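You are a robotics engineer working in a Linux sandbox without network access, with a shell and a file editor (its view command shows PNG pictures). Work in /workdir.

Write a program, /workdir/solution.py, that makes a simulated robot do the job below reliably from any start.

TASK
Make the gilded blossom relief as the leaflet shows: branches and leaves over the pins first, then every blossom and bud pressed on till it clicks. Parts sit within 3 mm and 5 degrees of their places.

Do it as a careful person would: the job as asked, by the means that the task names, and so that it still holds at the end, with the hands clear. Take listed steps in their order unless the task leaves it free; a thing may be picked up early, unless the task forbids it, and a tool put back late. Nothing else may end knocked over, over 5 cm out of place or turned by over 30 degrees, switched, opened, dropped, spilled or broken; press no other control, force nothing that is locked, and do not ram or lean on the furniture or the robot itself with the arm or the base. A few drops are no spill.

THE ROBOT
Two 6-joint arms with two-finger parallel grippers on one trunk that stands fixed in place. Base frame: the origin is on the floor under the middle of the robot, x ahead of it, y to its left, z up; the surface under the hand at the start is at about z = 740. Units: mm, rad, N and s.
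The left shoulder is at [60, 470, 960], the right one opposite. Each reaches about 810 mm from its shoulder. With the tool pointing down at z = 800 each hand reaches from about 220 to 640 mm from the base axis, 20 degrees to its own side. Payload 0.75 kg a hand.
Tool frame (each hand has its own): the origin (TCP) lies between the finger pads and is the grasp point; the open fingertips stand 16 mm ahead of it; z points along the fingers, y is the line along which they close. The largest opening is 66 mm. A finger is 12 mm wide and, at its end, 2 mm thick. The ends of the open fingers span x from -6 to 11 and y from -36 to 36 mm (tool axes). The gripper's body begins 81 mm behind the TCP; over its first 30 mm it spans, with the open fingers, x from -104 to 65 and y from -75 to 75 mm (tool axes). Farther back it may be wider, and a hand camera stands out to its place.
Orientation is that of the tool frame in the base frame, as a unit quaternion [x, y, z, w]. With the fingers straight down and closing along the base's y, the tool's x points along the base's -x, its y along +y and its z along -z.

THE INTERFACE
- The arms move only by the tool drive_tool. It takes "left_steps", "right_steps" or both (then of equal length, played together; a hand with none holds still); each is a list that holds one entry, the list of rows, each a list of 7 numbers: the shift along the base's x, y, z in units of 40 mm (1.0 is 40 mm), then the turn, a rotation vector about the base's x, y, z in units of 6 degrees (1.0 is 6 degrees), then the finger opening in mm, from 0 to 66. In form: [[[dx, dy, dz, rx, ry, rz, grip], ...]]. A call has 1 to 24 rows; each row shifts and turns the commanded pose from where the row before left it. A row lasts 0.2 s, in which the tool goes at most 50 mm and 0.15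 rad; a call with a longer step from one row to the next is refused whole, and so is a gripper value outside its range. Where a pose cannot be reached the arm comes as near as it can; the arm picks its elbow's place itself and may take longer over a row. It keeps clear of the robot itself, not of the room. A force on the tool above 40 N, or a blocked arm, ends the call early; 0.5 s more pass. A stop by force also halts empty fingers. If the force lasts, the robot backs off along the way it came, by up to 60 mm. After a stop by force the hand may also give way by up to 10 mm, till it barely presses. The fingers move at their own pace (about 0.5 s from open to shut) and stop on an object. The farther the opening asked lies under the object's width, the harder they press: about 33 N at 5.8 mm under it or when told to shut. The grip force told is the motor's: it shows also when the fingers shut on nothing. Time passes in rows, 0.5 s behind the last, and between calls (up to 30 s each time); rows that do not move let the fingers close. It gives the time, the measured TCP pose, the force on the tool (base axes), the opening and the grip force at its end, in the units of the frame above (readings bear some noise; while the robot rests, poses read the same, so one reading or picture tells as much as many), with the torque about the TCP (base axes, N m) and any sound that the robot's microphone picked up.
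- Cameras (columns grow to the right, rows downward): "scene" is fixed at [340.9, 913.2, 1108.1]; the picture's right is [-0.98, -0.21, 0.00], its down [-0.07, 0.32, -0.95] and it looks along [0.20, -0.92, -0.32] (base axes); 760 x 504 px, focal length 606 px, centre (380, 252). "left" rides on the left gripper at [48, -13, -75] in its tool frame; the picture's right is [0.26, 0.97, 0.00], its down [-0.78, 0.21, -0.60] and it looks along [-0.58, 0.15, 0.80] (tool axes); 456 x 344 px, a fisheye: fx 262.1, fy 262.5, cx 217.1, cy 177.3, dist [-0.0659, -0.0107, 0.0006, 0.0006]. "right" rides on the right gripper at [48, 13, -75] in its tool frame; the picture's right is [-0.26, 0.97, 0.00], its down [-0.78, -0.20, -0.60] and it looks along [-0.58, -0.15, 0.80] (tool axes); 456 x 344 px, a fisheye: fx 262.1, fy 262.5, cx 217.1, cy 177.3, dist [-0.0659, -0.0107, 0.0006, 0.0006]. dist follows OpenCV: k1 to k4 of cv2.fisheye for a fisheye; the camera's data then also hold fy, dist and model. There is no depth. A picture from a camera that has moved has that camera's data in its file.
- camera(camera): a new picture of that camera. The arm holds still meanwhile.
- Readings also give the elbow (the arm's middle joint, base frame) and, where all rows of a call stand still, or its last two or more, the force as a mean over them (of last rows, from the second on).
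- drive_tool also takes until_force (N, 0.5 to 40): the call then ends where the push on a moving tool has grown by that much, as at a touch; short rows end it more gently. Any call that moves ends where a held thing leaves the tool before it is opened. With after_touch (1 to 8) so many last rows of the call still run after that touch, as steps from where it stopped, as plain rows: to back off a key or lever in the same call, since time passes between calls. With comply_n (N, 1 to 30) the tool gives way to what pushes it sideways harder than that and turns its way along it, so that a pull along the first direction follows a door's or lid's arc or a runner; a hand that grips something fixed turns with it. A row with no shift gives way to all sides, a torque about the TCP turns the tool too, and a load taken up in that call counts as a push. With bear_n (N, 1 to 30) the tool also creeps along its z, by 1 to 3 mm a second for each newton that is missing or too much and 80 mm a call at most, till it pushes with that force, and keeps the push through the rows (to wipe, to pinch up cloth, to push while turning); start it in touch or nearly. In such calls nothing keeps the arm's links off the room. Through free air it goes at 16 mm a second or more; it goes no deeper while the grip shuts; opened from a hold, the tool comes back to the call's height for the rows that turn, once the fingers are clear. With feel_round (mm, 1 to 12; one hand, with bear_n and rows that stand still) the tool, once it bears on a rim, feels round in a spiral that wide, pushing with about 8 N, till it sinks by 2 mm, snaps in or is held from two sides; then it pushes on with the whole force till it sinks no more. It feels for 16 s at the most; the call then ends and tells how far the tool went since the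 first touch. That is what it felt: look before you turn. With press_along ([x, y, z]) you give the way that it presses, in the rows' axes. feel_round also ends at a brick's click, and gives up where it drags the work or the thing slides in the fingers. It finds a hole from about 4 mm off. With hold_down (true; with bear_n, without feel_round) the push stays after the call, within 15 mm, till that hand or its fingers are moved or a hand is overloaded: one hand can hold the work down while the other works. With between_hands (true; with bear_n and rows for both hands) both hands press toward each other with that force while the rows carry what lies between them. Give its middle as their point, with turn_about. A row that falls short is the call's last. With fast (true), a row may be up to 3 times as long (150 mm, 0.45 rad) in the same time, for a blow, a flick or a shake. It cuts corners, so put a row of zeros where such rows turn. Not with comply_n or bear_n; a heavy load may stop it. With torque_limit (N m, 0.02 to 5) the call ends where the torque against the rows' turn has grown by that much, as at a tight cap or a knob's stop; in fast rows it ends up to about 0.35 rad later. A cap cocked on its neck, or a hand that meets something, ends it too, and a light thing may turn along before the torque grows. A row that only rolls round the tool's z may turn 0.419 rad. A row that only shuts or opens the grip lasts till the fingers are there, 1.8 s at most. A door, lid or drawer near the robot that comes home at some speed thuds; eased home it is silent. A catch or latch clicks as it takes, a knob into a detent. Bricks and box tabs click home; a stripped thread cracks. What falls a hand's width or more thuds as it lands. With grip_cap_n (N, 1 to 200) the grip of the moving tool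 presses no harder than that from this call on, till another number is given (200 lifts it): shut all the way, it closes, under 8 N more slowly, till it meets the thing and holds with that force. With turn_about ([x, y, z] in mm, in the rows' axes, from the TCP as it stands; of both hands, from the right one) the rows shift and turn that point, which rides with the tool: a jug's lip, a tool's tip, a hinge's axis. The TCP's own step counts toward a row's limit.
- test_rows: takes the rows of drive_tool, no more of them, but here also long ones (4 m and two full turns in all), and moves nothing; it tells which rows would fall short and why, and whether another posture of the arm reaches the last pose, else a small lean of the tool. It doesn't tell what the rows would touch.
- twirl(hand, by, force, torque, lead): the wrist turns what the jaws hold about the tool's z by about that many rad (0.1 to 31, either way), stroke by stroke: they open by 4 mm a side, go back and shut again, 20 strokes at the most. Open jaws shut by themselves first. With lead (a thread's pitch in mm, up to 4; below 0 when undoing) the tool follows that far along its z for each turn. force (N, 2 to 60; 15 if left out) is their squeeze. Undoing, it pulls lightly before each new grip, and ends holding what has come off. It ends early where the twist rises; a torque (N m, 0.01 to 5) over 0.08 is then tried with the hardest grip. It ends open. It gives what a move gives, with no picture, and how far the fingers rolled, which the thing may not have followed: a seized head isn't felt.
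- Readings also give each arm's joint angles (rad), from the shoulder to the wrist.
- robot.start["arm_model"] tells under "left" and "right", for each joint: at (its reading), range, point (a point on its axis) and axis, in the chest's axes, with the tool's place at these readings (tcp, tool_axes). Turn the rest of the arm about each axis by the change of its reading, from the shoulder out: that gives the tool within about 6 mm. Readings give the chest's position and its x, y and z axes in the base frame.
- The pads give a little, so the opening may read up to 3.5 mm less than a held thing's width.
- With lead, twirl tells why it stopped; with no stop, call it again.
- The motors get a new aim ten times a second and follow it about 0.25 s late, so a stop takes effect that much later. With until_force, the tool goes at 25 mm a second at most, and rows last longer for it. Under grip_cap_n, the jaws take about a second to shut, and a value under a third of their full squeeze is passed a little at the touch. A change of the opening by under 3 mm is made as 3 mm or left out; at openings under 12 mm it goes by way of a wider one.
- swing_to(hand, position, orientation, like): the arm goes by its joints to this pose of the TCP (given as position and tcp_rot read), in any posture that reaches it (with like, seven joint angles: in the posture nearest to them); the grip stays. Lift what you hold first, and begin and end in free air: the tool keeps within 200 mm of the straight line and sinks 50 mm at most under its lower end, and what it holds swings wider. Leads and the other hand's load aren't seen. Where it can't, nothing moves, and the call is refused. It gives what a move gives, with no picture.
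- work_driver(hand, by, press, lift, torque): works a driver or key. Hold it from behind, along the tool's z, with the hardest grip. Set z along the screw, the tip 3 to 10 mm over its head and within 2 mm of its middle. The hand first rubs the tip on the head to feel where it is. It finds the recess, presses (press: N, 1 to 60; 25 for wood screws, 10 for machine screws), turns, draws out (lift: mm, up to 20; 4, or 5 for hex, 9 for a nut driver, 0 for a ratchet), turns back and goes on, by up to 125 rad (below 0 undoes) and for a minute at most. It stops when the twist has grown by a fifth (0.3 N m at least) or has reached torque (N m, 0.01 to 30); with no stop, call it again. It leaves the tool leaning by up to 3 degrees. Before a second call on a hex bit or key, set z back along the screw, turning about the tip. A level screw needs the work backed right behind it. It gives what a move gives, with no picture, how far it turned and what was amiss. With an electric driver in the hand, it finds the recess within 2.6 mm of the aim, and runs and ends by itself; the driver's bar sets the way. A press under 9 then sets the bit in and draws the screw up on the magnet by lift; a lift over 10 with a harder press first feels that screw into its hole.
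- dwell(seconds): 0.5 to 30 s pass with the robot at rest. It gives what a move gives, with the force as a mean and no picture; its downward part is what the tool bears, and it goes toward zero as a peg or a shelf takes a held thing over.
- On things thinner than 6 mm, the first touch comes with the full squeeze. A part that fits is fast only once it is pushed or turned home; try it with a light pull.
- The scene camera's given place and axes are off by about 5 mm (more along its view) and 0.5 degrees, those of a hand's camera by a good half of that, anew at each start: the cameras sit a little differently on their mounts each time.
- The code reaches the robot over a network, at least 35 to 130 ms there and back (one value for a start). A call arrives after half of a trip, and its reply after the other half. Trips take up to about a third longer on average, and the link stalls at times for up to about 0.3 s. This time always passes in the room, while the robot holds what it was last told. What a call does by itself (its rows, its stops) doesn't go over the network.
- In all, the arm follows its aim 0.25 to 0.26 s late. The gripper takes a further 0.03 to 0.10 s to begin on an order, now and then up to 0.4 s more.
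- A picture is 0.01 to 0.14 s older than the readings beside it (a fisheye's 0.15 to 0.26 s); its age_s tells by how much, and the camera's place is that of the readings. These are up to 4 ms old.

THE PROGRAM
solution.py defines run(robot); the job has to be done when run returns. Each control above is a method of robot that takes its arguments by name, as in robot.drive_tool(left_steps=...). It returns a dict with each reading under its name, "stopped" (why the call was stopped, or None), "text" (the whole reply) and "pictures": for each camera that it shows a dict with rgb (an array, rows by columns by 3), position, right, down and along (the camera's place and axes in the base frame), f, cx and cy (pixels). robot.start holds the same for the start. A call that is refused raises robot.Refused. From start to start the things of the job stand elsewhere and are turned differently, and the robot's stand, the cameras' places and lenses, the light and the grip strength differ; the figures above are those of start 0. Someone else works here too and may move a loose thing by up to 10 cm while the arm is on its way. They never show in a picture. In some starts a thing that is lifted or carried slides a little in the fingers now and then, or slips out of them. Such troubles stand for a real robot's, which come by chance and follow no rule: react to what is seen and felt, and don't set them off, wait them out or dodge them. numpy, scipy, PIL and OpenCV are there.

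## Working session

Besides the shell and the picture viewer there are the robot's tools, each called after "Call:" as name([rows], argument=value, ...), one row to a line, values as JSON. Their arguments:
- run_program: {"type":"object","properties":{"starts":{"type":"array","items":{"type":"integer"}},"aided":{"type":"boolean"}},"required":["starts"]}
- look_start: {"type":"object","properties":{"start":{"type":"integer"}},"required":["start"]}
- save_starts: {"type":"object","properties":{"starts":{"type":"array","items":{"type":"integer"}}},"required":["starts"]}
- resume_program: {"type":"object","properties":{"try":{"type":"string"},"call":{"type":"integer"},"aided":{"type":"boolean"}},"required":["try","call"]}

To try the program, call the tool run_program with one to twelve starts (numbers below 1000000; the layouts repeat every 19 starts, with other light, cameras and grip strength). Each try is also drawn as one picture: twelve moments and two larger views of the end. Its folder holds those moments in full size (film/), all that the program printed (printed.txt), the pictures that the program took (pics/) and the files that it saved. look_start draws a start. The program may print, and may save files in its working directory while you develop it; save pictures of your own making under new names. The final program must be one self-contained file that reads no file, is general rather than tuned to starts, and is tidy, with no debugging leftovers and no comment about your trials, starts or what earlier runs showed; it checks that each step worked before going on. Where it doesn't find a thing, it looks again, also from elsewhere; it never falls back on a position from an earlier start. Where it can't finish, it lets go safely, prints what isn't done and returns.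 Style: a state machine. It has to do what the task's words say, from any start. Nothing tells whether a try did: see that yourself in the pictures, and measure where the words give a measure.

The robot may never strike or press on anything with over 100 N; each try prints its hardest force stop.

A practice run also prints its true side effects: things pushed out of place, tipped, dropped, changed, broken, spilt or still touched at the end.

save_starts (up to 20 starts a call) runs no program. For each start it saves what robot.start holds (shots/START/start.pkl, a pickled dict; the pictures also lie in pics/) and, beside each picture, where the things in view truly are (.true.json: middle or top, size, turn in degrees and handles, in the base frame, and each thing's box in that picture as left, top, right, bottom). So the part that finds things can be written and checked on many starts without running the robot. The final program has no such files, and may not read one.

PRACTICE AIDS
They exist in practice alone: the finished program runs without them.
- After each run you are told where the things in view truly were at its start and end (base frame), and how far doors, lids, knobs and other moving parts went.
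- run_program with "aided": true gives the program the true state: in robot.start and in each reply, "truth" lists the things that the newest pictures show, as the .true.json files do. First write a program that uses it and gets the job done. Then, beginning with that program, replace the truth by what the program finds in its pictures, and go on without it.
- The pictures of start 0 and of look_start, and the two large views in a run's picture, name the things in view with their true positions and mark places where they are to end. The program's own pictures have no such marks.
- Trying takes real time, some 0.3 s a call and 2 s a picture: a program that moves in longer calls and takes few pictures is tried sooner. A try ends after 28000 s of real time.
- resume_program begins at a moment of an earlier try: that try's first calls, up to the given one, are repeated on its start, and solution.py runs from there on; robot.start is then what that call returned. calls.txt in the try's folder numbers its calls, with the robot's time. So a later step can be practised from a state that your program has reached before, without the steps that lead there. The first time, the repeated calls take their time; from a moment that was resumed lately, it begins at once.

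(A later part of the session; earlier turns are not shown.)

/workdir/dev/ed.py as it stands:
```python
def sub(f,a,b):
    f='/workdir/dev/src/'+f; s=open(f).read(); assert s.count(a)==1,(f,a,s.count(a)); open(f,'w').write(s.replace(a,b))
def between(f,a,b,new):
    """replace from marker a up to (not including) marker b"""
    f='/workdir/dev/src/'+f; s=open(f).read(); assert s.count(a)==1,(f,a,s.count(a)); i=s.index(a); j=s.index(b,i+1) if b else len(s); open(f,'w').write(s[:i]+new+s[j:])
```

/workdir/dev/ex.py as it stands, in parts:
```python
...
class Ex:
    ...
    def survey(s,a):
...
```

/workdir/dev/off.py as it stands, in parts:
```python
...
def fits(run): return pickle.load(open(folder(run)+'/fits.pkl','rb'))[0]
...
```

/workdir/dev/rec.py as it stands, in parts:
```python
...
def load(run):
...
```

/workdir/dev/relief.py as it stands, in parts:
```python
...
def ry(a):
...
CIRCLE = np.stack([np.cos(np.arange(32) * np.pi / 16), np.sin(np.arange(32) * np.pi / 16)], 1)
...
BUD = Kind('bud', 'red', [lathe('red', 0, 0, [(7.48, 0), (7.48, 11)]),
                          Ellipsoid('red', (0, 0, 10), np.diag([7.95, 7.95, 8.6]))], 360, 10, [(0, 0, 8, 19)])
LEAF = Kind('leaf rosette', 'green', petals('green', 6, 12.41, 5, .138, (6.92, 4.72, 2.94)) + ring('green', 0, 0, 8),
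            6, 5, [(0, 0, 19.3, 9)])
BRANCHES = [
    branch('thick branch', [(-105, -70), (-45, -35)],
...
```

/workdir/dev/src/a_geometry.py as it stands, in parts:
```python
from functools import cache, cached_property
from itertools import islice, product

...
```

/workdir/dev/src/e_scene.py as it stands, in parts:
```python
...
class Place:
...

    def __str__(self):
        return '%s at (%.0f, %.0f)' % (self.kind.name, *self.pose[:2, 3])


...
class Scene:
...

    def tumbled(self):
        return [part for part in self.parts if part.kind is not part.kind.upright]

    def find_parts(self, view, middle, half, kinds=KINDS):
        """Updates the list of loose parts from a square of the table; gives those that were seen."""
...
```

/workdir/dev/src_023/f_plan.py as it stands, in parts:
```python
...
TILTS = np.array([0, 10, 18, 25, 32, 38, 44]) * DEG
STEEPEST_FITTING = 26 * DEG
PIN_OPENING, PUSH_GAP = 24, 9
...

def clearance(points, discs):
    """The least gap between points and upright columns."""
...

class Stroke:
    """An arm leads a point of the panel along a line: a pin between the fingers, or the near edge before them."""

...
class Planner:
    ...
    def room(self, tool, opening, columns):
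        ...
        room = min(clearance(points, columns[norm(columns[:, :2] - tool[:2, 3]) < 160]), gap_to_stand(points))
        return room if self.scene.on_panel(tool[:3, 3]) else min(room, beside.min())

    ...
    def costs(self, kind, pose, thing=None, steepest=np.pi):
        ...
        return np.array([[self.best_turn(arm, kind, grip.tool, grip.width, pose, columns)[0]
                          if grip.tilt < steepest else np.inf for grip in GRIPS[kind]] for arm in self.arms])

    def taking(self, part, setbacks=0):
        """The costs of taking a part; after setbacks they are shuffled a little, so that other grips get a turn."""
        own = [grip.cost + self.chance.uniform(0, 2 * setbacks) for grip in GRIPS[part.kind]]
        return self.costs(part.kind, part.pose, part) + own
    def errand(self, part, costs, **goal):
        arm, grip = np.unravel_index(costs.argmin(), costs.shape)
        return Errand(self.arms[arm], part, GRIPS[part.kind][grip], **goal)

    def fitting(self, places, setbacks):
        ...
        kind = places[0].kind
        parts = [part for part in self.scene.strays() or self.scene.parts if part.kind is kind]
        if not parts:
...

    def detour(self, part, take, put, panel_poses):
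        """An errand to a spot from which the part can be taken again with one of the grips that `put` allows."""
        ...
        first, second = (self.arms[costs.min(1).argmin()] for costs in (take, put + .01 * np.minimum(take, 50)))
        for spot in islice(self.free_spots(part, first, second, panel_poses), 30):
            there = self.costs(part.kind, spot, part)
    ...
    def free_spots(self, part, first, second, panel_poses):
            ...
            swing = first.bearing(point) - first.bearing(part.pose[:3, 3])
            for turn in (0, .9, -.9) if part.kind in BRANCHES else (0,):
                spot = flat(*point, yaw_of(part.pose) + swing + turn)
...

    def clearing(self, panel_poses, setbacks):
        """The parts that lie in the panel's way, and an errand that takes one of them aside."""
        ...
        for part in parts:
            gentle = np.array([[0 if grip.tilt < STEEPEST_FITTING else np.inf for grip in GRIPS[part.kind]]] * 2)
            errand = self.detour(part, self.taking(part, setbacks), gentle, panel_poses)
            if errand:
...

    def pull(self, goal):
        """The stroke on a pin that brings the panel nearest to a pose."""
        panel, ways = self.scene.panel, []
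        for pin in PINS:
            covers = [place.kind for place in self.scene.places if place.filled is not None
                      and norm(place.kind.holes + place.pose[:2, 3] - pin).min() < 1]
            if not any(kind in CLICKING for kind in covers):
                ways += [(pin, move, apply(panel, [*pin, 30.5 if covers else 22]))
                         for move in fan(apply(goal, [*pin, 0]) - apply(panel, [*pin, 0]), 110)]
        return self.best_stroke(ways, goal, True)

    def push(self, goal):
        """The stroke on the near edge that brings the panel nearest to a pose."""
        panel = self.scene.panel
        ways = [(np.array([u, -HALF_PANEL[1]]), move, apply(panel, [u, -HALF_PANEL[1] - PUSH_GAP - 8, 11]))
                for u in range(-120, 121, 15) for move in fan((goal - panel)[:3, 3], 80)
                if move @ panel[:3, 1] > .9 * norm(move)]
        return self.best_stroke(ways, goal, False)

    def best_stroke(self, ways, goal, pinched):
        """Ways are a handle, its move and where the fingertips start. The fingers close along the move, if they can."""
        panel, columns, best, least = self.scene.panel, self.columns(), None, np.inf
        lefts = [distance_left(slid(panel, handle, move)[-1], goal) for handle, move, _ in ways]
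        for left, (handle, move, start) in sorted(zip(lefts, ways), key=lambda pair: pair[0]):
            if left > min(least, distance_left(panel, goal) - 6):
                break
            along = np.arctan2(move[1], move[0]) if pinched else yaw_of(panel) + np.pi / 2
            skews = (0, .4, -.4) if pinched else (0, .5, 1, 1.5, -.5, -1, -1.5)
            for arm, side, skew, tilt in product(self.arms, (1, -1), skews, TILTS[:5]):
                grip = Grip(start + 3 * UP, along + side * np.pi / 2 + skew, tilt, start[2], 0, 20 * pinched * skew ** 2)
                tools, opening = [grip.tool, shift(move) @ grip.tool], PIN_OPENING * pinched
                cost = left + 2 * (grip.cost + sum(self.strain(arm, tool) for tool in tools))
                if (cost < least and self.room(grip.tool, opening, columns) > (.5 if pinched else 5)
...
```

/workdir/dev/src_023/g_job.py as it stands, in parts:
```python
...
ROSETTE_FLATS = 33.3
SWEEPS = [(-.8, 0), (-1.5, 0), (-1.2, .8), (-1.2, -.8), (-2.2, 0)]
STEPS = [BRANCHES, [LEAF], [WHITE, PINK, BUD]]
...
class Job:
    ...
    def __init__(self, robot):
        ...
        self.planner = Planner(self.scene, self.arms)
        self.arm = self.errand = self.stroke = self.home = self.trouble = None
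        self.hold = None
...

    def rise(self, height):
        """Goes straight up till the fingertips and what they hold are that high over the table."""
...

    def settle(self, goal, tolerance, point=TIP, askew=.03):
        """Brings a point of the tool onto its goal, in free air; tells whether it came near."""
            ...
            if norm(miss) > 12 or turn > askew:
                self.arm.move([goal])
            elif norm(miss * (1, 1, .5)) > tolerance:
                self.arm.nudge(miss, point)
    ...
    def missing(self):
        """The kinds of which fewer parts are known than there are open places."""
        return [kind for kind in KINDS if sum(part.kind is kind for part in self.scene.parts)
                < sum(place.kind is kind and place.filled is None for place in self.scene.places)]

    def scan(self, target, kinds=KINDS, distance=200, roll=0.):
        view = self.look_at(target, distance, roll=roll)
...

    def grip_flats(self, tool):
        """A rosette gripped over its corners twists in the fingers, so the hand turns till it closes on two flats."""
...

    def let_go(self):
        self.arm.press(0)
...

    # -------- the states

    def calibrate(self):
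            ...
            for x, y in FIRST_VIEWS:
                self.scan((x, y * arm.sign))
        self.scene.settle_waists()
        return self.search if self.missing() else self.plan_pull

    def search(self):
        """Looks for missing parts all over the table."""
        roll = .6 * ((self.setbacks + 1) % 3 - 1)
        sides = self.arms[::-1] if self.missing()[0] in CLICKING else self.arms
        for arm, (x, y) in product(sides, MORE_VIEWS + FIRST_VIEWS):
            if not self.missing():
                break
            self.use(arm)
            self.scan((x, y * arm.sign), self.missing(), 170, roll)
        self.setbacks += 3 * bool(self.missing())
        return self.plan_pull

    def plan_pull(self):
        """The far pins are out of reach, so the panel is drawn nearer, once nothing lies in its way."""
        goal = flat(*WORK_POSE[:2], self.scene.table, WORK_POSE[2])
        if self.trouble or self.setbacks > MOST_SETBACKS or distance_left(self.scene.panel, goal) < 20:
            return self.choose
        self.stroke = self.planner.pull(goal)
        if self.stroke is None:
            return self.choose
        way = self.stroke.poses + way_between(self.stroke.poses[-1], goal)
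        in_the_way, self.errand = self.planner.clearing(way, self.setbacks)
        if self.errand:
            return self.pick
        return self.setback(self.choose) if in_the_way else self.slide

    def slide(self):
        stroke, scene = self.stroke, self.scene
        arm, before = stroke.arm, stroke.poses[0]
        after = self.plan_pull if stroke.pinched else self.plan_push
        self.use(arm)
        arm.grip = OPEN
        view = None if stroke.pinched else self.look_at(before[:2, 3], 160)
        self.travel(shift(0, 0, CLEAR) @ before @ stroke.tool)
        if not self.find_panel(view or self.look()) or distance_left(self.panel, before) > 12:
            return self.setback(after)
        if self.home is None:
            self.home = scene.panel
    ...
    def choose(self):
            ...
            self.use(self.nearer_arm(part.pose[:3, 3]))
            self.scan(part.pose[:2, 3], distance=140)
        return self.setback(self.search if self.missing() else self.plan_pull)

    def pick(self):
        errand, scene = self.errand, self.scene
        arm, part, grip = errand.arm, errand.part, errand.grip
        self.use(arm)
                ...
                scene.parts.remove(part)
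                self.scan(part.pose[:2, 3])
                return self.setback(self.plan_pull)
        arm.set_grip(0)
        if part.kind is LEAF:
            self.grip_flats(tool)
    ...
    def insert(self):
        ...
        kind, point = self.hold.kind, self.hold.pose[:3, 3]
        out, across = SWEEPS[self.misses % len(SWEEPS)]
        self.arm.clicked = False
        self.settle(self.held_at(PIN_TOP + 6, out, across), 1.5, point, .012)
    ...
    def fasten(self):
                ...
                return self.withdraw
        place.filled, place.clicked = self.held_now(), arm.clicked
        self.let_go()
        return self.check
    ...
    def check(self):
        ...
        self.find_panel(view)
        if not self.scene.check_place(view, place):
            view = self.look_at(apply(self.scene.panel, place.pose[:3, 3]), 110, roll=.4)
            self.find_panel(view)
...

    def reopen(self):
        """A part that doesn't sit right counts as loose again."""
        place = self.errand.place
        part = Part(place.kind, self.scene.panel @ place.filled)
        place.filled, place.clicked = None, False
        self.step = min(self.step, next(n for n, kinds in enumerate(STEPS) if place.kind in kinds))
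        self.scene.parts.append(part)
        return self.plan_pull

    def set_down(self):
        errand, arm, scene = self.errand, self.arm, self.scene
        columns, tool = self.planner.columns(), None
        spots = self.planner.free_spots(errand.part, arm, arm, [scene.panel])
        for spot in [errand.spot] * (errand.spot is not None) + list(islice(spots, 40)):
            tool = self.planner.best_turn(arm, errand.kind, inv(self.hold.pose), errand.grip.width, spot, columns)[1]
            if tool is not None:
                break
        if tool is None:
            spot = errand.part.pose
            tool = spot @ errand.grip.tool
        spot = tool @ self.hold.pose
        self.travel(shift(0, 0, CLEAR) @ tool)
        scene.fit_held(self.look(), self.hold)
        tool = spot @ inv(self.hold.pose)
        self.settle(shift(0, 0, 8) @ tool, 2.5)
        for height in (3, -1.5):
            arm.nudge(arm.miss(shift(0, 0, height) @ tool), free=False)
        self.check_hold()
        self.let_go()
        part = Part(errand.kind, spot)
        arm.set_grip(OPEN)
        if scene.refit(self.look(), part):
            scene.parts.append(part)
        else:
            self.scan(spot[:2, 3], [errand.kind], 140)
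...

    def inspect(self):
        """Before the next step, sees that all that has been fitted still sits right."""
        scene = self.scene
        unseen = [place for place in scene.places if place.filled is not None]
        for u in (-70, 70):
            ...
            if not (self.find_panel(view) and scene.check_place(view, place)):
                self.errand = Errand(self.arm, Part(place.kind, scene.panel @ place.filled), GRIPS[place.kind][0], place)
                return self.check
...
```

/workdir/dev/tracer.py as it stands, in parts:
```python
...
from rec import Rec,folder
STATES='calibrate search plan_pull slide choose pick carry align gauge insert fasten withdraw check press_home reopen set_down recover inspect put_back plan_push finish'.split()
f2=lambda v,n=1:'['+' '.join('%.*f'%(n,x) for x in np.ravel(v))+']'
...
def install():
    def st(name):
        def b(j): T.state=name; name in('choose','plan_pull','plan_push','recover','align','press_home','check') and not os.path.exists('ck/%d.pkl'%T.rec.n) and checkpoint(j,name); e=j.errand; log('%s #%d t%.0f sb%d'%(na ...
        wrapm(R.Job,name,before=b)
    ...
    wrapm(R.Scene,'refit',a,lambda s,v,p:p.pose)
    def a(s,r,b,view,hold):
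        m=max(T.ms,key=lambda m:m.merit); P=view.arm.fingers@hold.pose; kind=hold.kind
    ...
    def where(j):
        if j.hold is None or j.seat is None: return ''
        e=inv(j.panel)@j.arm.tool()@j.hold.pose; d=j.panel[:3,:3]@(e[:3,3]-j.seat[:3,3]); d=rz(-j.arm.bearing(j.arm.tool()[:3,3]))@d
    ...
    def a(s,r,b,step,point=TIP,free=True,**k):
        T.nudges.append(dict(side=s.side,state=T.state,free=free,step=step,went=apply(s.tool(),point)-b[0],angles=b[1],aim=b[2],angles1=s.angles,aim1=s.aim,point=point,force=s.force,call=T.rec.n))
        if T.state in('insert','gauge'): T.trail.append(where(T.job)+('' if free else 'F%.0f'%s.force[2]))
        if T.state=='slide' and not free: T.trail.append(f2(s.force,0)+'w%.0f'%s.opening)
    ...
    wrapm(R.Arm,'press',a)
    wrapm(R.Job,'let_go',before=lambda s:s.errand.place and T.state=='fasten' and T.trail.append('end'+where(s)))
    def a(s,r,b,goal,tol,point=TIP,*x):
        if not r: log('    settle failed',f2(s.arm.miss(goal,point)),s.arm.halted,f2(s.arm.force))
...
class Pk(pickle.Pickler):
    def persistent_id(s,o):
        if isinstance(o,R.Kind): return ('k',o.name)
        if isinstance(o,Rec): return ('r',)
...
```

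```bash
cd /workdir/dev; cat > p1.py <<'EOF'
from ed import *
sub('a_geometry.py','from itertools import islice, product','from itertools import chain, islice, product')
between('f_plan.py','def clearance(points, discs):','class Stroke:','''def clearance(points, discs, bottom=-np.inf):
    """The least gap between points and upright columns."""
    points = points[(points[:, 2] < discs[:, 3].max(initial=-1e3) + 10) & (points[:, 2] > bottom)]
    level = norm(points[:, None, :2] - discs[None, :, :2]) - discs[:, 2]
    return np.maximum(level, points[:, None, 2] - discs[:, 3]).min(initial=10)


class Grip:
    """The tool's pose in a part's axes: the pads meet at `point`, with the fingertips at the height `tip`.

    `snug` is how the part moves as the pads close; `rights` tells whether it can then be put down upright."""

    def __init__(self, point, heading, tilt, tip, width, cost=0.):
        turn = pointing(heading, tilt)
        depth = (point[2] - tip - 5 * abs(np.sin(tilt))) / np.cos(tilt)
        self.tool = frame(turn, point - turn @ [3.9, 0, 16.9 - depth])
        self.point, self.tilt, self.width, self.cost = point, abs(tilt), width, cost + (tilt / .3) ** 2
        self.snug, self.rights = np.eye(4), True


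def room_on(branch, tool, width):
    """The gap between the half-open fingers and the rest of a branch."""
    return clearance(apply(tool, np.vstack([hand_points(width + 3), hand_points(width + 12)])), branch.discs, -1)


def branch_pinches(branch):
    """Points along a branch's thick limb, with its heading, width and height there."""
    return [((x, y, 4.5), np.arctan2(b[1] - a[1], b[0] - a[0]), width, height)
            for a, b in branch.spans for x, y, width, height in np.linspace(a, b, 6)[1:-1] if height > 8]


@cache
def grips_for(kind):
    if kind is not kind.upright:
        return list(rescue_grips(kind))
    if kind is BUD:
        return [Grip((0, 0, 8), 0, tilt, 3, 16) for tilt in TILTS]
    if kind is LEAF:
        return [Grip((0, 0, 5), heading * DEG, tilt, 1.2, 37) for heading in (7.5, 37.5) for tilt in TILTS]
    if kind not in BRANCHES:
        return [Grip((0, 0, 11), side * np.pi / 2, tilt, 3, 2 * kind.radius - 1) for side in (1, -1) for tilt in TILTS]
    grips = []
    for (point, heading, width, _), turn, tilt in product(branch_pinches(kind), (0, np.pi), TILTS):
        grip = Grip(point, heading + turn, tilt, 1.2, width, (norm(point[:2]) / 20) ** 2)
        room = room_on(kind, grip.tool, width)
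        grip.cost += 3 * max(0, 1 - room)
        if room > .2 and norm(point[:2]) < 52:
            grips.append(grip)
    return grips


def rescue_grips(kind):
    """Grips on a tumbled part, across it or from its top to its underside, whichever lies more or less level."""
    upright, attitude = kind.upright, kind.attitude
    if upright in BRANCHES:
        pinches = [(point, *way) for point, heading, width, height in branch_pinches(upright)
                   for way in ((rz(heading)[:, 1], width), (UP, height))]
    else:
        usual, height = grips_for(upright)[0], upright.discs[0, 3]
        downhill = np.arctan2(attitude[2, 1], attitude[2, 0])
        pinches = [(usual.point, rz(downhill + turn)[:, 1], usual.width) for turn in np.arange(8) * np.pi / 8]
        pinches.append(((0, 0, height / 2), UP, height))
    for (point, closing, width), side, tilt in product(pinches, (1, -1), RESCUE_TILTS):
        point, closing = apply(attitude, point), attitude[:3, :3] @ closing
        heading, slope = np.arctan2(closing[1], closing[0]), np.arcsin(np.clip(closing[2], -1, 1))
        if abs(slope) > (46 if upright in BRANCHES else 25) * DEG:
            continue
        grip = Grip(point, heading + side * np.pi / 2, tilt, max(1.2, point[2] - 5.5), width,
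                    (slope / .2) ** 2 + (norm(point[:2]) / 25) ** 2)
        grip.snug = frame(expm(slope * rz(heading)[:, 1]), point) @ shift(-point)
        tool = inv(grip.snug @ attitude) @ grip.tool
        if upright not in BRANCHES or room_on(upright, tool, width) > 0:
            lean = way_down(upright, tool, width)[1]
            grip.cost += (lean / .25) ** 2
            grip.rights = lean < (20 if upright is BUD else 50 if upright in BRANCHES else 90) * DEG
            yield grip


def way_down(kind, tool, width):
    """The tool's poses that put a held part down as nearly upright as the hand's bulk allows, and the lean that is left.

    A branch that is held upside down by one end is stood on the other, and swivels down between the pads."""
    axis = np.cross(tool[:3, 2], -UP)
    axis, hand, pinch = axis / (norm(axis) + 1e-9), apply(tool, hand_points(width + 12)), apply(tool, TIP)
    for lean in np.arange(0, np.pi, 3 * DEG):
        up = expm(axis * lean)[2]
        heights, tilt = kind.skin @ up, np.arccos(np.clip(-up @ tool[:3, 2], -1, 1))
        lift = max(heights.min() - (hand @ up).min(), 0)
        if lift < 4 and tilt < 76 * DEG:
            break
    swivels = kind in BRANCHES and lean > .2 and abs(axis @ tool[:3, 1]) > .9 and heights.max() < pinch @ up + 25
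    foot, way = kind.skin[heights.argmin()], []
    for share in np.linspace(0, 1, 8) if swivels else [0]:
        point = [*foot[:2], lift] + expm(axis * lean * (1 - share)) @ (pinch - foot)
        way.append(frame(expm(axis * (lean + (tilt - 30 * DEG) * share)) @ tool[:3, :3], point) @ shift(-TIP))
    return way, 0 if swivels else lean


class Errand:
    """An arm takes a part with a grip: to its place, to a spot on the table as it lies, or else to set it upright."""

    def __init__(self, arm, part, grip, place=None, spot=None):
        self.arm, self.part, self.grip, self.place, self.spot = arm, part, grip, place, spot
        self.kind = part.kind.upright if spot is None else part.kind
        self.taken_with = None

    def take(self):
        """The hold on the part, now that the fingers have shut on it."""
        self.taken_with = self.arm.tool()
        attitude = self.part.kind.attitude @ inv(self.kind.attitude)
        return Hold(self.kind, inv(self.taken_with) @ self.part.pose @ self.grip.snug @ attitude)


''')
sub('f_plan.py','STEEPEST_FITTING = 26 * DEG','RESCUE_TILTS = np.array([-38, -25, 0, 25, 44]) * DEG\nSTEEPEST_FITTING = 26 * DEG')
sub('f_plan.py','return room if self.scene.on_panel(tool[:3, 3]) else min(room, beside.min())','return room if self.scene.on_panel(tool[:3, 3]) and beside.min() > 0 else min(room, beside.min())')
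sub('f_plan.py','for grip in GRIPS[kind]] for arm','for grip in grips_for(kind)] for arm')
sub('f_plan.py','2 * setbacks) for grip in GRIPS[part.kind]]','2 * setbacks) for grip in grips_for(part.kind)]')
sub('f_plan.py','part, GRIPS[part.kind][grip], **goal','part, grips_for(part.kind)[grip], **goal')
sub('f_plan.py','self.scene.strays() or self.scene.parts','self.scene.parts')
sub('f_plan.py','''            gentle = np.array([[0 if grip.tilt < STEEPEST_FITTING else np.inf for grip in GRIPS[part.kind]]] * 2)
''','''            gentle = np.where([[grip.tilt < STEEPEST_FITTING for grip in grips_for(part.kind)]] * 2, 0, np.inf)
''')
sub('f_plan.py','''    def detour(self, part, take, put, panel_poses):''','''    def righting(self, setbacks):
        """An errand that sets a tumbled part upright, or else lays it where that can be done."""
        for part in self.scene.tumbled():
            take = self.taking(part, setbacks)
            rights = np.where([[grip.rights for grip in grips_for(part.kind)]] * 2, 0, np.inf)
            if (take + rights).min() < np.inf:
                return self.errand(part, take + rights)
            errand = self.detour(part, take, rights, [self.scene.panel])
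            if errand:
                return errand
        return None

    def detour(self, part, take, put, panel_poses):''')
sub('f_plan.py','panel_poses), 30):','panel_poses), 60):')
sub('f_plan.py','for turn in (0, .9, -.9) if part.kind in BRANCHES else (0,):','for turn in (0, .8, -.8, 1.6, -1.6, 2.4, -2.4, np.pi) if len(part.kind.turns) == 1 else (0,):')
sub('f_plan.py','''    def clearing(self''','''    def landing(self, errand, hold):
        """The tool's poses that put a held part down: on the errand's spot, on another, or else where it lay."""
        arm, width, columns = errand.arm, errand.grip.width, self.columns()
        way = way_down(hold.kind, inv(hold.pose), width)[0]
        planned = [] if errand.spot is None else [errand.spot]
        others = self.free_spots(Part(hold.kind, errand.part.pose), arm, arm, [self.scene.panel])
        for number, spot in enumerate(chain(planned, islice(others, 600))):
            tool = self.best_turn(arm, hold.kind, way[0], width, spot, columns)[1]
            if tool is not None:
                errand.spot = tool @ inv(way[0])
                worst = max(self.cost(arm, errand.spot @ tool, width, columns) for tool in way)
                if worst < (1e3 if number < len(planned) else 5 + number / 10):
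                    return [errand.spot @ tool for tool in way]
        errand.spot = errand.taken_with @ hold.pose
        return [errand.taken_with]

    def clearing(self''')
between('f_plan.py','    def pull(self, goal):','            skews = ','''    def pull(self, goal):
        """The stroke on a pin that brings the panel nearest to a pose."""
        panel, ways = self.scene.panel, []
        for pin in PINS:
            covers = [place.kind for place in self.scene.places if place.filled is not None and place.sits_on(pin)]
            if not any(kind in CLICKING for kind in covers):
                ways += [(pin, move, apply(panel, [*pin, 30.5 if covers else 22]), move)
                         for move in fan(apply(goal, [*pin, 0]) - apply(panel, [*pin, 0]), 110)]
        return self.best_stroke(ways, goal, True)

    def push(self, goal):
        """The stroke on an edge that brings the panel nearest to a pose."""
        panel, ways = self.scene.panel, []
        wanted = (inv(panel) @ goal)[:2, 3]
        for inward, along in np.array([[(0, 1), (1, 0)], [(1, 0), (0, 1)], [(-1, 0), (0, 1)]]):
            ahead, normal = max(wanted @ inward, 0), panel[:3, :2] @ inward
            moves = fan(ahead * normal + np.clip(wanted @ along, -.4 * ahead, .4 * ahead) * panel[:3, :2] @ along, 80)
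            for share in np.linspace(-.8, .8, 17):
                handle = (share * along - inward) * HALF_PANEL
                start = apply(panel, [*handle, 11]) - (PUSH_GAP + 8) * normal
                ways += [(handle, move, start, normal) for move in moves if move @ normal > .9 * norm(move)]
        return self.best_stroke(ways, goal, False)

    def best_stroke(self, ways, goal, pinched):
        """Ways are a handle, its move, where the fingertips start, and the line along which they had best close."""
        panel, columns, best, least = self.scene.panel, self.columns(), None, np.inf
        lefts = [distance_left(slid(panel, *way[:2])[-1], goal) for way in ways]
        for left, (handle, move, start, line) in sorted(zip(lefts, ways), key=lambda pair: pair[0]):
            if left > min(least, distance_left(panel, goal) - 6):
                break
            along = np.arctan2(line[1], line[0])
''')
sub('f_plan.py','a pin between the fingers, or the near edge before them','a pin between the fingers, or an edge before them')
sub('e_scene.py','''    def __str__(self):''','''    def sits_on(self, pin):
        return norm(self.kind.holes + self.pose[:2, 3] - pin).min() < 1

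    def __str__(self):''')
sub('e_scene.py','''    def tumbled(self):''','''    def fast(self, place):
        """Whether the part on a place has clicked home, or lies under one that has."""
        return any(other.clicked and place.sits_on(other.pose[:2, 3]) for other in self.places)

    def tumbled(self):''')

G='g_job.py'
sub(G,"SWEEPS = [(-.8, 0), (-1.5, 0), (-1.2, .8), (-1.2, -.8), (-2.2, 0)]","SWEEPS = [(-.8, 0), (-1.8, 0), (-1.2, .9), (-1.2, -.9), (-2.6, 0)]")
sub(G,"        out, across = SWEEPS[self.misses % len(SWEEPS)]\n","        out, across = np.subtract(SWEEPS[self.misses % len(SWEEPS)], (.6 * (kind in CLICKING), 0))\n")
sub(G,"self.home = self.trouble = None","self.home = self.lost = self.trouble = None")
between(G,'    def rise(self, height):','    def settle(self','''    def extremes(self):
        """The points of the hand and of what it holds that may come lowest, in the tool's axes."""
        held = [] if self.hold is None else [apply(self.hold.pose, self.hold.kind.skin)]
        return np.vstack([TIP, HAND_BODY] + held)

    def rise(self, height):
        """Goes straight up till the hand and what it holds are that high over the table."""
        tool = self.arm.tool()
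        missing = self.scene.table + height - apply(tool, self.extremes())[:, 2].min()
        if missing > 5:
            self.arm.move([shift(0, 0, missing) @ tool])
            self.check_hold()

    def travel(self, goal):
        self.rise(CLEAR)
        self.arm.move(self.arm.route(goal, self.extremes()))
        self.check_hold()

''')
sub(G,"                self.arm.move([goal])\n","                self.arm.move([goal], 12)\n")
sub(G,"sum(part.kind is kind for part in self.scene.parts)","sum(part.kind.upright is kind for part in self.scene.parts)")
between(G,'    def scan(self','    def grip_flats','''    def survey(self, target, distance, roll=0.):
        view = self.look_at(target, distance, roll=roll)
        self.scene.find_panel(view, anywhere=False)
        return view

    def follow_up(self, view, kind, target):
        """Goes near to what looks most like a kind in a view, any way up; tells whether that is one."""
        scene, tried = self.scene, []
        for pose in [view.camera @ match.pose for match in scene.find_fallen(view, kind, target, 200) if match.score > .4]:
            if len(tried) < 2 and all(apart(pose, other) > 25 for other in tried):
                tried.append(pose)
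                self.use(self.nearer_arm(pose[:3, 3]))
                near = self.survey(pose[:2, 3], max(60 + kind.radius, 90 * scene.on_panel(pose[:3, 3], 60)))
                for match in scene.find_fallen(near, kind, pose[:2, 3], 25)[:1]:
                    if match.score > .65:
                        scene.add_fallen(near, kind, match)
                        return True
        return False

    def setback(self, state):
        self.setbacks += 1
        return state

    def lose(self, kind, pose):
        self.lost = kind.upright, pose[:2, 3]
        return self.setback(self.hunt)

''')
sub(G,"                self.scan((x, y * arm.sign))\n","                self.scene.find_parts(self.survey((x, y * arm.sign), 200), (x, y * arm.sign))\n")
sub('e_scene.py','def find_parts(self, view, middle, half, kinds=KINDS):','def find_parts(self, view, middle, kinds=KINDS, half=240):')
between(G,'    def search(self):','        self.stroke = self.planner.pull(goal)','''    def search(self):
        """Looks for missing parts all over the table; after setbacks also for such as have tumbled."""
        roll = .6 * ((self.setbacks + 1) % 3 - 1)
        sides = self.arms[::-1] if self.missing()[0] in CLICKING else self.arms
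        for arm, (x, y) in product(sides, MORE_VIEWS + FIRST_VIEWS):
            if not self.missing():
                break
            self.use(arm)
            target = x, y * arm.sign
            view = self.survey(target, 170, roll)
            self.scene.find_parts(view, target, self.missing())
            for kind in self.missing() * (self.setbacks > 1):
                self.follow_up(view, kind, target)
        self.setbacks += 2 * bool(self.missing())
        return self.plan_pull

    def hunt(self):
        """Looks for a part that fell or was moved, round about where it was last."""
        kind, last = self.lost
        for number, off in enumerate([(0, 0), (0, 0), *CIRCLE[4::8] * 130]):
            target = np.clip(last + off, (250, -600), (660, 600))
            self.use(self.nearer_arm(target))
            if self.follow_up(self.survey(target, 170, .7 * ((number + 1) % 3 - 1)), kind, target):
                return self.plan_pull
        return self.search if self.missing() else self.plan_pull

    def plan_pull(self):
        """The far pins are out of reach, so the panel is drawn nearer, once nothing lies in its way."""
        if self.trouble or self.setbacks > MOST_SETBACKS:
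            return self.choose
        self.errand = self.planner.righting(self.setbacks)
        if self.errand:
            return self.pick
        goal, begun = flat(*WORK_POSE[:2], self.scene.table, WORK_POSE[2]), self.seat is not None
        if distance_left(self.scene.panel, goal) < (40 if begun and self.setbacks < 3 else 20):
            return self.choose
''')
sub(G,"            self.scan(part.pose[:2, 3], distance=140)\n        return self.setback(self.search","            self.scene.find_parts(self.survey(part.pose[:2, 3], 140), part.pose[:2, 3])\n        return self.setback(self.search")
sub(G,'''                self.scan(part.pose[:2, 3])
                return self.setback(self.plan_pull)
        arm.set_grip(0)
''','''                return self.lose(part.kind, part.pose)
        arm.set_grip(0)
        scene.parts.remove(part)
''')
sub(G,'''            self.scan(part.pose[:2, 3], distance=140)
            return self.setback(self.plan_pull)
        self.hold = Hold(part.kind, inv(arm.tool()) @ part.pose)
        scene.parts.remove(part)
        self.misses = 0
''','''            return self.lose(part.kind, part.pose)
        self.hold, self.misses = errand.take(), 0
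''')
sub(G,"        place.filled, place.clicked = self.held_now(), arm.clicked\n","        place.filled, place.clicked = self.seat, arm.clicked\n")
sub(G,'''            if not self.scene.check_place(view, place):
                return self.setback(self.reopen)''','''            if not (self.scene.check_place(view, place) or place.clicked):
                return self.reopen''')
between(G,'    def reopen(self):','    def inspect(self):','''    def reopen(self):
        """A part that doesn't sit right counts as loose again."""
        place = self.errand.place
        place.filled, place.clicked = None, False
        self.step = min(self.step, next(n for n, kinds in enumerate(STEPS) if place.kind in kinds))
        return self.lose(place.kind, self.scene.panel @ place.pose)

    def set_down(self):
        """Puts the held part on the table and sees how it lies."""
        errand, arm, scene = self.errand, self.arm, self.scene
        self.travel(shift(0, 0, CLEAR) @ self.planner.landing(errand, self.hold)[0])
        scene.fit_held(self.look(), self.hold)
        first, *swivel = self.planner.landing(errand, self.hold)
        self.travel(shift(0, 0, CLEAR) @ first)
        self.settle(shift(0, 0, 8) @ first, 2.5)
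        for height in (3, -1.5):
            arm.nudge(arm.miss(shift(0, 0, height) @ first), free=False)
        if swivel:
            arm.move(swivel, 8, free=False)
        self.check_hold()
        self.let_go(back_off=25)
        part = Part(errand.kind, errand.spot)
        arm.set_grip(OPEN)
        if errand.part.kind in KINDS and scene.refit(self.look(), part):
            scene.parts.append(part)
            return self.plan_pull
        return self.lose(part.kind, part.pose)

    def recover(self):
        self.hold = None
        self.scene.loosen_panel(1, .005)
        return self.lose(self.errand.kind, self.arm.tool())

''')
between(G,'    def let_go(self):','    # -------- the states','''    def let_go(self, back_off=0):
        self.arm.press(0)
        self.hold = None
        self.arm.set_grip(self.errand.grip.width + 12)
        if back_off:
            self.arm.move([self.arm.tool() @ shift(0, 0, -back_off)], 12)
        self.rise(CLEAR)

''')
sub(G,"unseen = [place for place in scene.places if place.filled is not None]","unseen = [place for place in scene.places if place.filled is not None and not scene.fast(place)]")
sub(G,"GRIPS[place.kind][0], place)","grips_for(place.kind)[0], place)")
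EOF
cp -r src src_mid; python3 p1.py && python3 build.py && python3 -c "
import time; t=time.time()
from dbg import *
print(time.time()-t)
for k in KINDS:
    print(k.name,len(grips_for(k)))
    for a in attitudes(k)[1:]:
        t=time.time(); g=grips_for(a); r=[x for x in g if x.rights]
        b=min(r or g,key=lambda x:x.cost) if g else None
        if b is None: print('  none',lean_of(a.attitude)/DEG); continue
        w,l=way_down(k,inv(b.snug@a.attitude)@b.tool,b.width)
        print('  lean %.0f grips %d rights %d best cost %.1f tilt %.0f w %.0f left %.0f n %d reltilt %.0f z %.0f  %.2fs'%(lean_of(a.attitude)/DEG,len(g),len(r),b.cost,b.tilt/DEG,b.width,l/DEG,len(w),180-lean_of(w[0])/DEG,w[0][2,3],time.time()-t))
"
```

```text
0.8657793998718262
thick branch 143
  lean 45 grips 307 rights 307 best cost 14.3 tilt 0 w 14 left 0 n 1 reltilt 14 z 19  0.30s
  lean 90 grips 159 rights 159 best cost 5.3 tilt 0 w 9 left 33 n 1 reltilt 57 z 20  0.17s
  lean 135 grips 307 rights 197 best cost 18.5 tilt 0 w 13 left 0 n 8 reltilt 75 z 134  0.38s
  lean 180 grips 153 rights 27 best cost 5.5 tilt 25 w 13 left 0 n 8 reltilt 74 z 135  0.22s
  lean 135 grips 304 rights 181 best cost 20.7 tilt 25 w 13 left 0 n 8 reltilt 74 z 136  0.37s
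  lean 90 grips 158 rights 156 best cost 5.7 tilt 25 w 9 left 27 n 1 reltilt 63 z 30  0.16s
  lean 45 grips 306 rights 304 best cost 14.3 tilt 0 w 14 left 0 n 1 reltilt 14 z 17  0.30s
long branch 105
  lean 45 grips 312 rights 312 best cost 15.0 tilt 0 w 11 left 0 n 1 reltilt 9 z 17  0.39s
  lean 90 grips 196 rights 196 best cost 3.6 tilt 0 w 9 left 27 n 1 reltilt 63 z 30  0.21s
  lean 135 grips 303 rights 229 best cost 18.8 tilt 0 w 12 left 0 n 8 reltilt 75 z 148  0.44s
  lean 180 grips 118 rights 27 best cost 5.5 tilt 25 w 12 left 0 n 8 reltilt 74 z 153  0.23s
  lean 135 grips 303 rights 224 best cost 19.0 tilt 0 w 9 left 27 n 1 reltilt 63 z 30  0.43s
  lean 90 grips 196 rights 196 best cost 3.6 tilt 0 w 9 left 27 n 1 reltilt 63 z 30  0.20s
  lean 45 grips 309 rights 309 best cost 15.0 tilt 0 w 11 left 0 n 1 reltilt 9 z 18  0.39s
forked branch 73
  lean 45 grips 244 rights 244 best cost 15.5 tilt 0 w 11 left 0 n 1 reltilt 3 z 17  0.34s
  lean 90 grips 156 rights 156 best cost 4.2 tilt 0 w 9 left 27 n 1 reltilt 63 z 30  0.17s
  lean 135 grips 239 rights 195 best cost 17.1 tilt 0 w 9 left 0 n 8 reltilt 74 z 127  0.35s
  lean 180 grips 85 rights 24 best cost 6.0 tilt 25 w 12 left 0 n 8 reltilt 74 z 113  0.18s
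  lean 135 grips 220 rights 180 best cost 19.0 tilt 0 w 9 left 27 n 1 reltilt 63 z 32  0.35s
  lean 90 grips 156 rights 156 best cost 3.6 tilt 0 w 9 left 27 n 1 reltilt 63 z 32  0.18s
  lean 45 grips 229 rights 229 best cost 15.5 tilt 0 w 11 left 0 n 1 reltilt 3 z 17  0.32s
bent branch 89
  lean 45 grips 234 rights 234 best cost 11.8 tilt 0 w 11 left 0 n 1 reltilt 24 z 16  0.30s
  lean 90 grips 152 rights 152 best cost 3.6 tilt 0 w 9 left 27 n 1 reltilt 63 z 30  0.17s
  lean 135 grips 229 rights 168 best cost 19.0 tilt 0 w 9 left 27 n 1 reltilt 63 z 30  0.33s
  lean 180 grips 103 rights 21 best cost 6.4 tilt 25 w 12 left 0 n 8 reltilt 74 z 113  0.19s
  lean 135 grips 248 rights 192 best cost 15.0 tilt 0 w 9 left 0 n 8 reltilt 74 z 131  0.34s
  lean 90 grips 151 rights 151 best cost 4.4 tilt 0 w 9 left 30 n 1 reltilt 60 z 24  0.16s
  lean 45 grips 256 rights 256 best cost 11.8 tilt 0 w 11 left 0 n 1 reltilt 24 z 19  0.31s
leaf rosette 14
  lean 30 grips 50 rights 50 best cost 0.0 tilt 0 w 37 left 0 n 1 reltilt 30 z 19  0.02s
  lean 30 grips 50 rights 50 best cost 0.0 tilt 0 w 37 left 0 n 1 reltilt 30 z 19  0.02s
  lean 60 grips 30 rights 30 best cost 0.0 tilt 0 w 37 left 3 n 1 reltilt 57 z 18  0.01s
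  lean 60 grips 30 rights 30 best cost 0.0 tilt 0 w 37 left 3 n 1 reltilt 57 z 18  0.01s
  lean 90 grips 40 rights 40 best cost 2.5 tilt 25 w 37 left 9 n 1 reltilt 56 z 17  0.02s
  lean 90 grips 40 rights 40 best cost 2.5 tilt 25 w 37 left 9 n 1 reltilt 56 z 17  0.02s
  lean 120 grips 30 rights 21 best cost 7.7 tilt 38 w 37 left 24 n 1 reltilt 58 z 19  0.02s
  lean 120 grips 30 rights 21 best cost 7.7 tilt 38 w 37 left 24 n 1 reltilt 58 z 19  0.02s
  lean 150 grips 50 rights 21 best cost 17.6 tilt 38 w 37 left 51 n 1 reltilt 61 z 25  0.04s
  lean 150 grips 50 rights 23 best cost 17.6 tilt 38 w 37 left 51 n 1 reltilt 61 z 24  0.04s
  lean 180 grips 80 rights 32 best cost 34.5 tilt 38 w 37 left 78 n 1 reltilt 64 z 30  0.07s
bud 7
  lean 30 grips 50 rights 47 best cost 0.0 tilt 0 w 16 left 0 n 1 reltilt 30 z 20  0.02s
  lean 60 grips 30 rights 18 best cost 0.0 tilt 0 w 16 left 3 n 1 reltilt 57 z 18  0.02s
  lean 90 grips 40 rights 9 best cost 2.3 tilt 25 w 16 left 6 n 1 reltilt 59 z 21  0.02s
  lean 120 grips 30 rights 0 best cost 7.7 tilt 38 w 16 left 24 n 1 reltilt 58 z 21  0.02s
  lean 150 grips 50 rights 0 best cost 17.6 tilt 38 w 16 left 51 n 1 reltilt 61 z 24  0.04s
  lean 180 grips 80 rights 0 best cost 39.3 tilt 38 w 16 left 84 n 1 reltilt 58 z 19  0.07s
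pink blossom 14
  lean 30 grips 50 rights 50 best cost 0.0 tilt 0 w 29 left 0 n 1 reltilt 30 z 23  0.02s
  lean 30 grips 50 rights 50 best cost 0.0 tilt 0 w 29 left 0 n 1 reltilt 30 z 23  0.02s
  lean 60 grips 30 rights 30 best cost 0.0 tilt 0 w 29 left 0 n 1 reltilt 60 z 23  0.01s
  lean 60 grips 30 rights 30 best cost 0.0 tilt 0 w 29 left 0 n 1 reltilt 60 z 23  0.01s
  lean 90 grips 40 rights 40 best cost 2.3 tilt 25 w 29 left 6 n 1 reltilt 59 z 22  0.02s
  lean 90 grips 40 rights 40 best cost 2.3 tilt 25 w 29 left 6 n 1 reltilt 59 z 22  0.02s
  lean 120 grips 30 rights 21 best cost 7.0 tilt 38 w 29 left 21 n 1 reltilt 61 z 24  0.02s
  lean 120 grips 30 rights 21 best cost 7.0 tilt 38 w 29 left 21 n 1 reltilt 61 z 24  0.02s
  lean 150 grips 50 rights 21 best cost 17.6 tilt 38 w 29 left 51 n 1 reltilt 61 z 24  0.04s
  lean 150 grips 50 rights 20 best cost 17.6 tilt 38 w 29 left 51 n 1 reltilt 61 z 24  0.04s
  lean 180 grips 80 rights 32 best cost 34.5 tilt 38 w 29 left 78 n 1 reltilt 64 z 29  0.07s
white blossom 14
  lean 30 grips 50 rights 50 best cost 0.0 tilt 0 w 35 left 0 n 1 reltilt 30 z 23  0.02s
  lean 30 grips 50 rights 50 best cost 0.0 tilt 0 w 35 left 0 n 1 reltilt 30 z 23  0.02s
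  lean 60 grips 30 rights 30 best cost 0.0 tilt 0 w 35 left 0 n 1 reltilt 60 z 23  0.01s
  lean 60 grips 30 rights 30 best cost 0.0 tilt 0 w 35 left 0 n 1 reltilt 60 z 23  0.01s
  lean 90 grips 40 rights 40 best cost 2.3 tilt 25 w 35 left 6 n 1 reltilt 59 z 22  0.02s
  lean 90 grips 40 rights 40 best cost 2.3 tilt 25 w 35 left 6 n 1 reltilt 59 z 22  0.02s
  lean 120 grips 30 rights 21 best cost 7.0 tilt 38 w 35 left 21 n 1 reltilt 61 z 24  0.02s
  lean 120 grips 30 rights 21 best cost 7.0 tilt 38 w 35 left 21 n 1 reltilt 61 z 24  0.02s
  lean 150 grips 50 rights 21 best cost 17.6 tilt 38 w 35 left 51 n 1 reltilt 61 z 24  0.04s
  lean 150 grips 50 rights 21 best cost 17.6 tilt 38 w 35 left 51 n 1 reltilt 61 z 24  0.04s
  lean 180 grips 80 rights 32 best cost 34.5 tilt 38 w 35 left 78 n 1 reltilt 64 z 29  0.07s
```

```bash
cd /workdir/dev; cat > p2.py <<'EOF'
from ed import *
sub('f_plan.py','''    axis, hand, pinch = axis / (norm(axis) + 1e-9), apply(tool, hand_points(width + 12)), apply(tool, TIP)
''','''    axis, hand, pinch = axis / (norm(axis) + 1e-9), hand_points(width + 12), apply(tool, TIP)
''')
sub('f_plan.py','''(hand @ up).min(), 0)''','''(apply(tool, hand) @ up - 5 * (hand[:, 2] < -60)).min(), 0)''')
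sub('f_plan.py','''grip.rights = lean < (20 if upright is BUD else 50 if upright in BRANCHES else 90) * DEG''','''grip.rights = lean < max((20 if upright is BUD else 50) * DEG, lean_of(attitude) - 85 * DEG)''')
EOF
python3 p2.py; python3 build.py
python3 - <<'EOF'
s=open('/workdir/dev/tracer.py').read()
s=s.replace("STATES='calibrate search plan_pull","STATES='calibrate search hunt twist plan_pull")
s=s.replace("'recover','align'","'recover','hunt','align'")
s=s.replace("e.place or f2(e.spot[:2,3],0)]","e.place or ('upright' if e.spot is None else f2(e.spot[:2,3],0)),*(['lean %.0f w %.0f cost %.1f'%(lean_of(e.part.kind.attitude)/DEG,e.grip.width,e.grip.cost)] if e.part.kind is not e.part.kind.upright else [])]")
s=s.replace("""    def a(s,r,b,view,hold):""","""    def a(s,r,b,view,kind,middle,half):
        if r: mark(view,(kind.solids,r[0].pose))
        log('  v%d fallen %s %d:'%(view.k,kind.name,half),' | '.join('%.2f %d %s lean %.0f'%(m.score,m.agreeing,f2((view.camera@m.pose)[:3,3]-[0,0,s.table],0),lean_of(view.camera@m.pose)/DEG) for m in r[:3]))
    wrapm(R.Scene,'find_fallen',a)
    def a(s,r,b,view,kind,match):
        p=s.parts[-1]; P=p.pose@p.kind.attitude; mid=apply(P,[0,0,kind.level])
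        near=sorted(T.rec.truth or [],key=lambda t:norm(np.array(t.get('middle') or t.get('top'))[:2]-mid[:2]))[:1]
        log('  ADDED',p.kind.name,f2(mid),'lean %.0f'%(lean_of(P)/DEG),'floor %.1f'%(p.pose[2,3]-s.table),'panel' if s.on_panel(mid) else '',[{k:v for k,v in t.items() if k not in('box','handles','size','picture')} for t in near])
        T.fits.append(dict(what='fallen',k=view.k,call=view.call,kind=kind.name,pose=match.pose,camera=view.camera,score=match.score))
    wrapm(R.Scene,'add_fallen',a)
    def a(s,r,b,errand,hold):
        if errand.part.kind is not errand.part.kind.upright or lean_of(r[0]@hold.pose)>.05: log('    landing',f2(errand.spot[:3,3],0),'n',len(r),'tilt %.0f'%(180-lean_of(r[0])/DEG),'lean %.0f'%(lean_of(r[0]@hold.pose)/DEG),f2(errand.arm.angles_for(r[0]),2))
    wrapm(R.Planner,'landing',a)
    def a(s,r,b,view,hold):""")
s=s.replace("if isinstance(o,R.Kind): return","if type(o) is R.Kind: return")
s=s.replace("if T.state in('insert','gauge'): T.trail","if T.state=='set_down' and not free: T.trail.append('F'+f2(s.force,0))\n        if T.state in('insert','gauge'): T.trail")
s=s.replace("def a(s,r,b,goal,tol,point=TIP,*x):","def a(s,r,b,goal,tol,point=TIP,*x,**k):")
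s=s.replace("wrapm(R.Job,'let_go',before=lambda s:","wrapm(R.Job,'let_go',before=lambda s,**k:")
s=s.replace("if j.hold is None or j.seat is None: return ''","if j.hold is None or j.seat is None or T.state=='set_down': return ''")
open('/workdir/dev/tracer.py','w').write(s)
EOF
cat > drops.py <<'EOF'
"""dev only: full runs in which the fingers are opened on purpose now and then"""
import tracer
from tracer import *
def inject(chance=.35,most=7,steep=100,panel_share=.4,kinds=None):
    rng=np.random.default_rng(int(abs(T.rec.start['left_position'][0]*977+T.rec.start['right_position'][1]*131)))
    carry=R.Job.carry; count=[0]; last=[None]
    def dropping(j):
        e=j.errand
        if count[0]>=most or rng.random()>chance or j.setbacks or (kinds and e.kind not in kinds): return carry(j)
        arm=j.arm; over=rng.random()<panel_share
        for _ in range(300):
            p=apply(j.scene.panel,[rng.uniform(-130,130),rng.uniform(-90,90),0]) if over else np.array([rng.uniform(300,520),arm.sign*rng.uniform(150,380),j.scene.table])
            tool=frame(rz(rng.uniform(-np.pi,np.pi))@ry(np.pi-rng.choice([-1,1])*rng.uniform(0,steep)*DEG)@rz(rng.uniform(-.6,.6)),p)
            tool=shift(0,0,j.scene.table+68-apply(tool,j.extremes())[:,2].min())@tool
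            if j.planner.strain(arm,tool)<6 and gap_to_stand(apply(tool,OPEN_HAND))>30: break
        else: return carry(j)
        count[0]+=1; j.travel(tool); log('INJECT',e.kind.name,f2(tool[:3,3],0),'lean %.0f'%(lean_of(tool@j.hold.pose)/DEG),'panel' if over else 'table')
        arm.set_grip(OPEN); arm.move([arm.tool()@shift(0,0,-30)]); raise R.Dropped
    dropping.__name__='carry'; R.Job.carry=dropping
def run(robot,**k):
    tracer.run(robot,lambda j:(inject(**k),j.run()))
EOF
cat > ../solution.py <<'EOF'
import sys; sys.path.insert(0,'/workdir/dev')
import drops
def run(robot): drops.run(robot,chance=.5,most=8)
EOF
python3 - <<'EOF'
import sys; sys.path.insert(0,'/workdir/dev')
import rec
L=rec.load('023_start2')
t=[r['truth'] for n,k,r in L if r.get('truth')][-1]
print(t[:3])
EOF
python3 -m pyflakes relief.py 2>&1 | head
```

```text
[{'name': 'gilded panel', 'centre': [547.0, 12.0, 758.0], 'size': [300.0, 220.0, 36.0], 'yaw': -93.0, 'tilt': 0, 'foot_top_z': [740.0, 776.0]}, {'name': 'thick branch', 'centre': [491.0, 96.0, 764.0], 'size': [132.0, 91.0, 9.0], 'yaw': -93.0, 'tilt': 0, 'foot_top_z': [760.0, 769.0]}, {'name': 'long branch', 'centre': [581.0, -53.0, 764.0], 'size': [145.0, 112.0, 9.0], 'yaw': -94.0, 'tilt': 0, 'foot_top_z': [760.0, 769.0]}]
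python3.13: No module named pyflakes
```

```bash
cd /workdir/dev; python3 - <<'EOF'
s=open('tracer.py').read()
s=s.replace("""near=sorted(T.rec.truth or [],key=lambda t:norm(np.array(t.get('middle') or t.get('top'))[:2]-mid[:2]))[:1]""","""near=sorted([t for t in T.rec.truth or [] if 'centre' in t and 'panel' not in t['name']],key=lambda t:norm(np.array(t['centre'])[:2]-mid[:2]))[:1]""")
s=s.replace("""[{k:v for k,v in t.items() if k not in('box','handles','size','picture')} for t in near])""","""*['TRUE %s %s tilt %s z %s'%(t['name'],t['centre'],t.get('tilt'),t.get('foot_top_z')) for t in near])""")
open('tracer.py','w').write(s)
EOF
cat > lint.py <<'EOF'
import ast,builtins,sys,re
s=open('/workdir/dev/relief.py').read(); t=ast.parse(s)
defs=set(dir(builtins))
for n in ast.walk(t):
    if isinstance(n,(ast.FunctionDef,ast.ClassDef)): defs.add(n.name)
    elif isinstance(n,ast.arg): defs.add(n.arg)
    elif isinstance(n,ast.Name) and isinstance(n.ctx,ast.Store): defs.add(n.id)
    elif isinstance(n,ast.alias): defs.add((n.asname or n.name).split('.')[0])
used={n.id for n in ast.walk(t) if isinstance(n,ast.Name) and isinstance(n.ctx,ast.Load)}
print('undefined',used-defs)
attrs={n.attr for n in ast.walk(t) if isinstance(n,ast.Attribute) and isinstance(n.ctx,ast.Load)}
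st={n.attr for n in ast.walk(t) if isinstance(n,ast.Attribute) and isinstance(n.ctx,ast.Store)}
print('unused',sorted(d for d in (defs-set(dir(builtins)))|st if d not in used and d not in attrs))
print('attrs?',sorted(a for a in attrs if a not in st and a not in defs and not any(hasattr(o,a) for o in map(eval,'__import__("numpy") __import__("numpy").ndarray __import__("numpy").linalg __import__("cv2") list str dict'.split()))))
print('long lines',sum(len(l)>120 for l in s.split('\n')),'lines',s.count('\n'))
EOF
python3 lint.py
```

```text
undefined set()
unused ['_', '__str__', 'tries']
attrs? ['as_matrix', 'as_rotvec', 'default_rng', 'drive_tool', 'from_matrix', 'from_quat', 'uniform']
long lines 14 lines 1917
```

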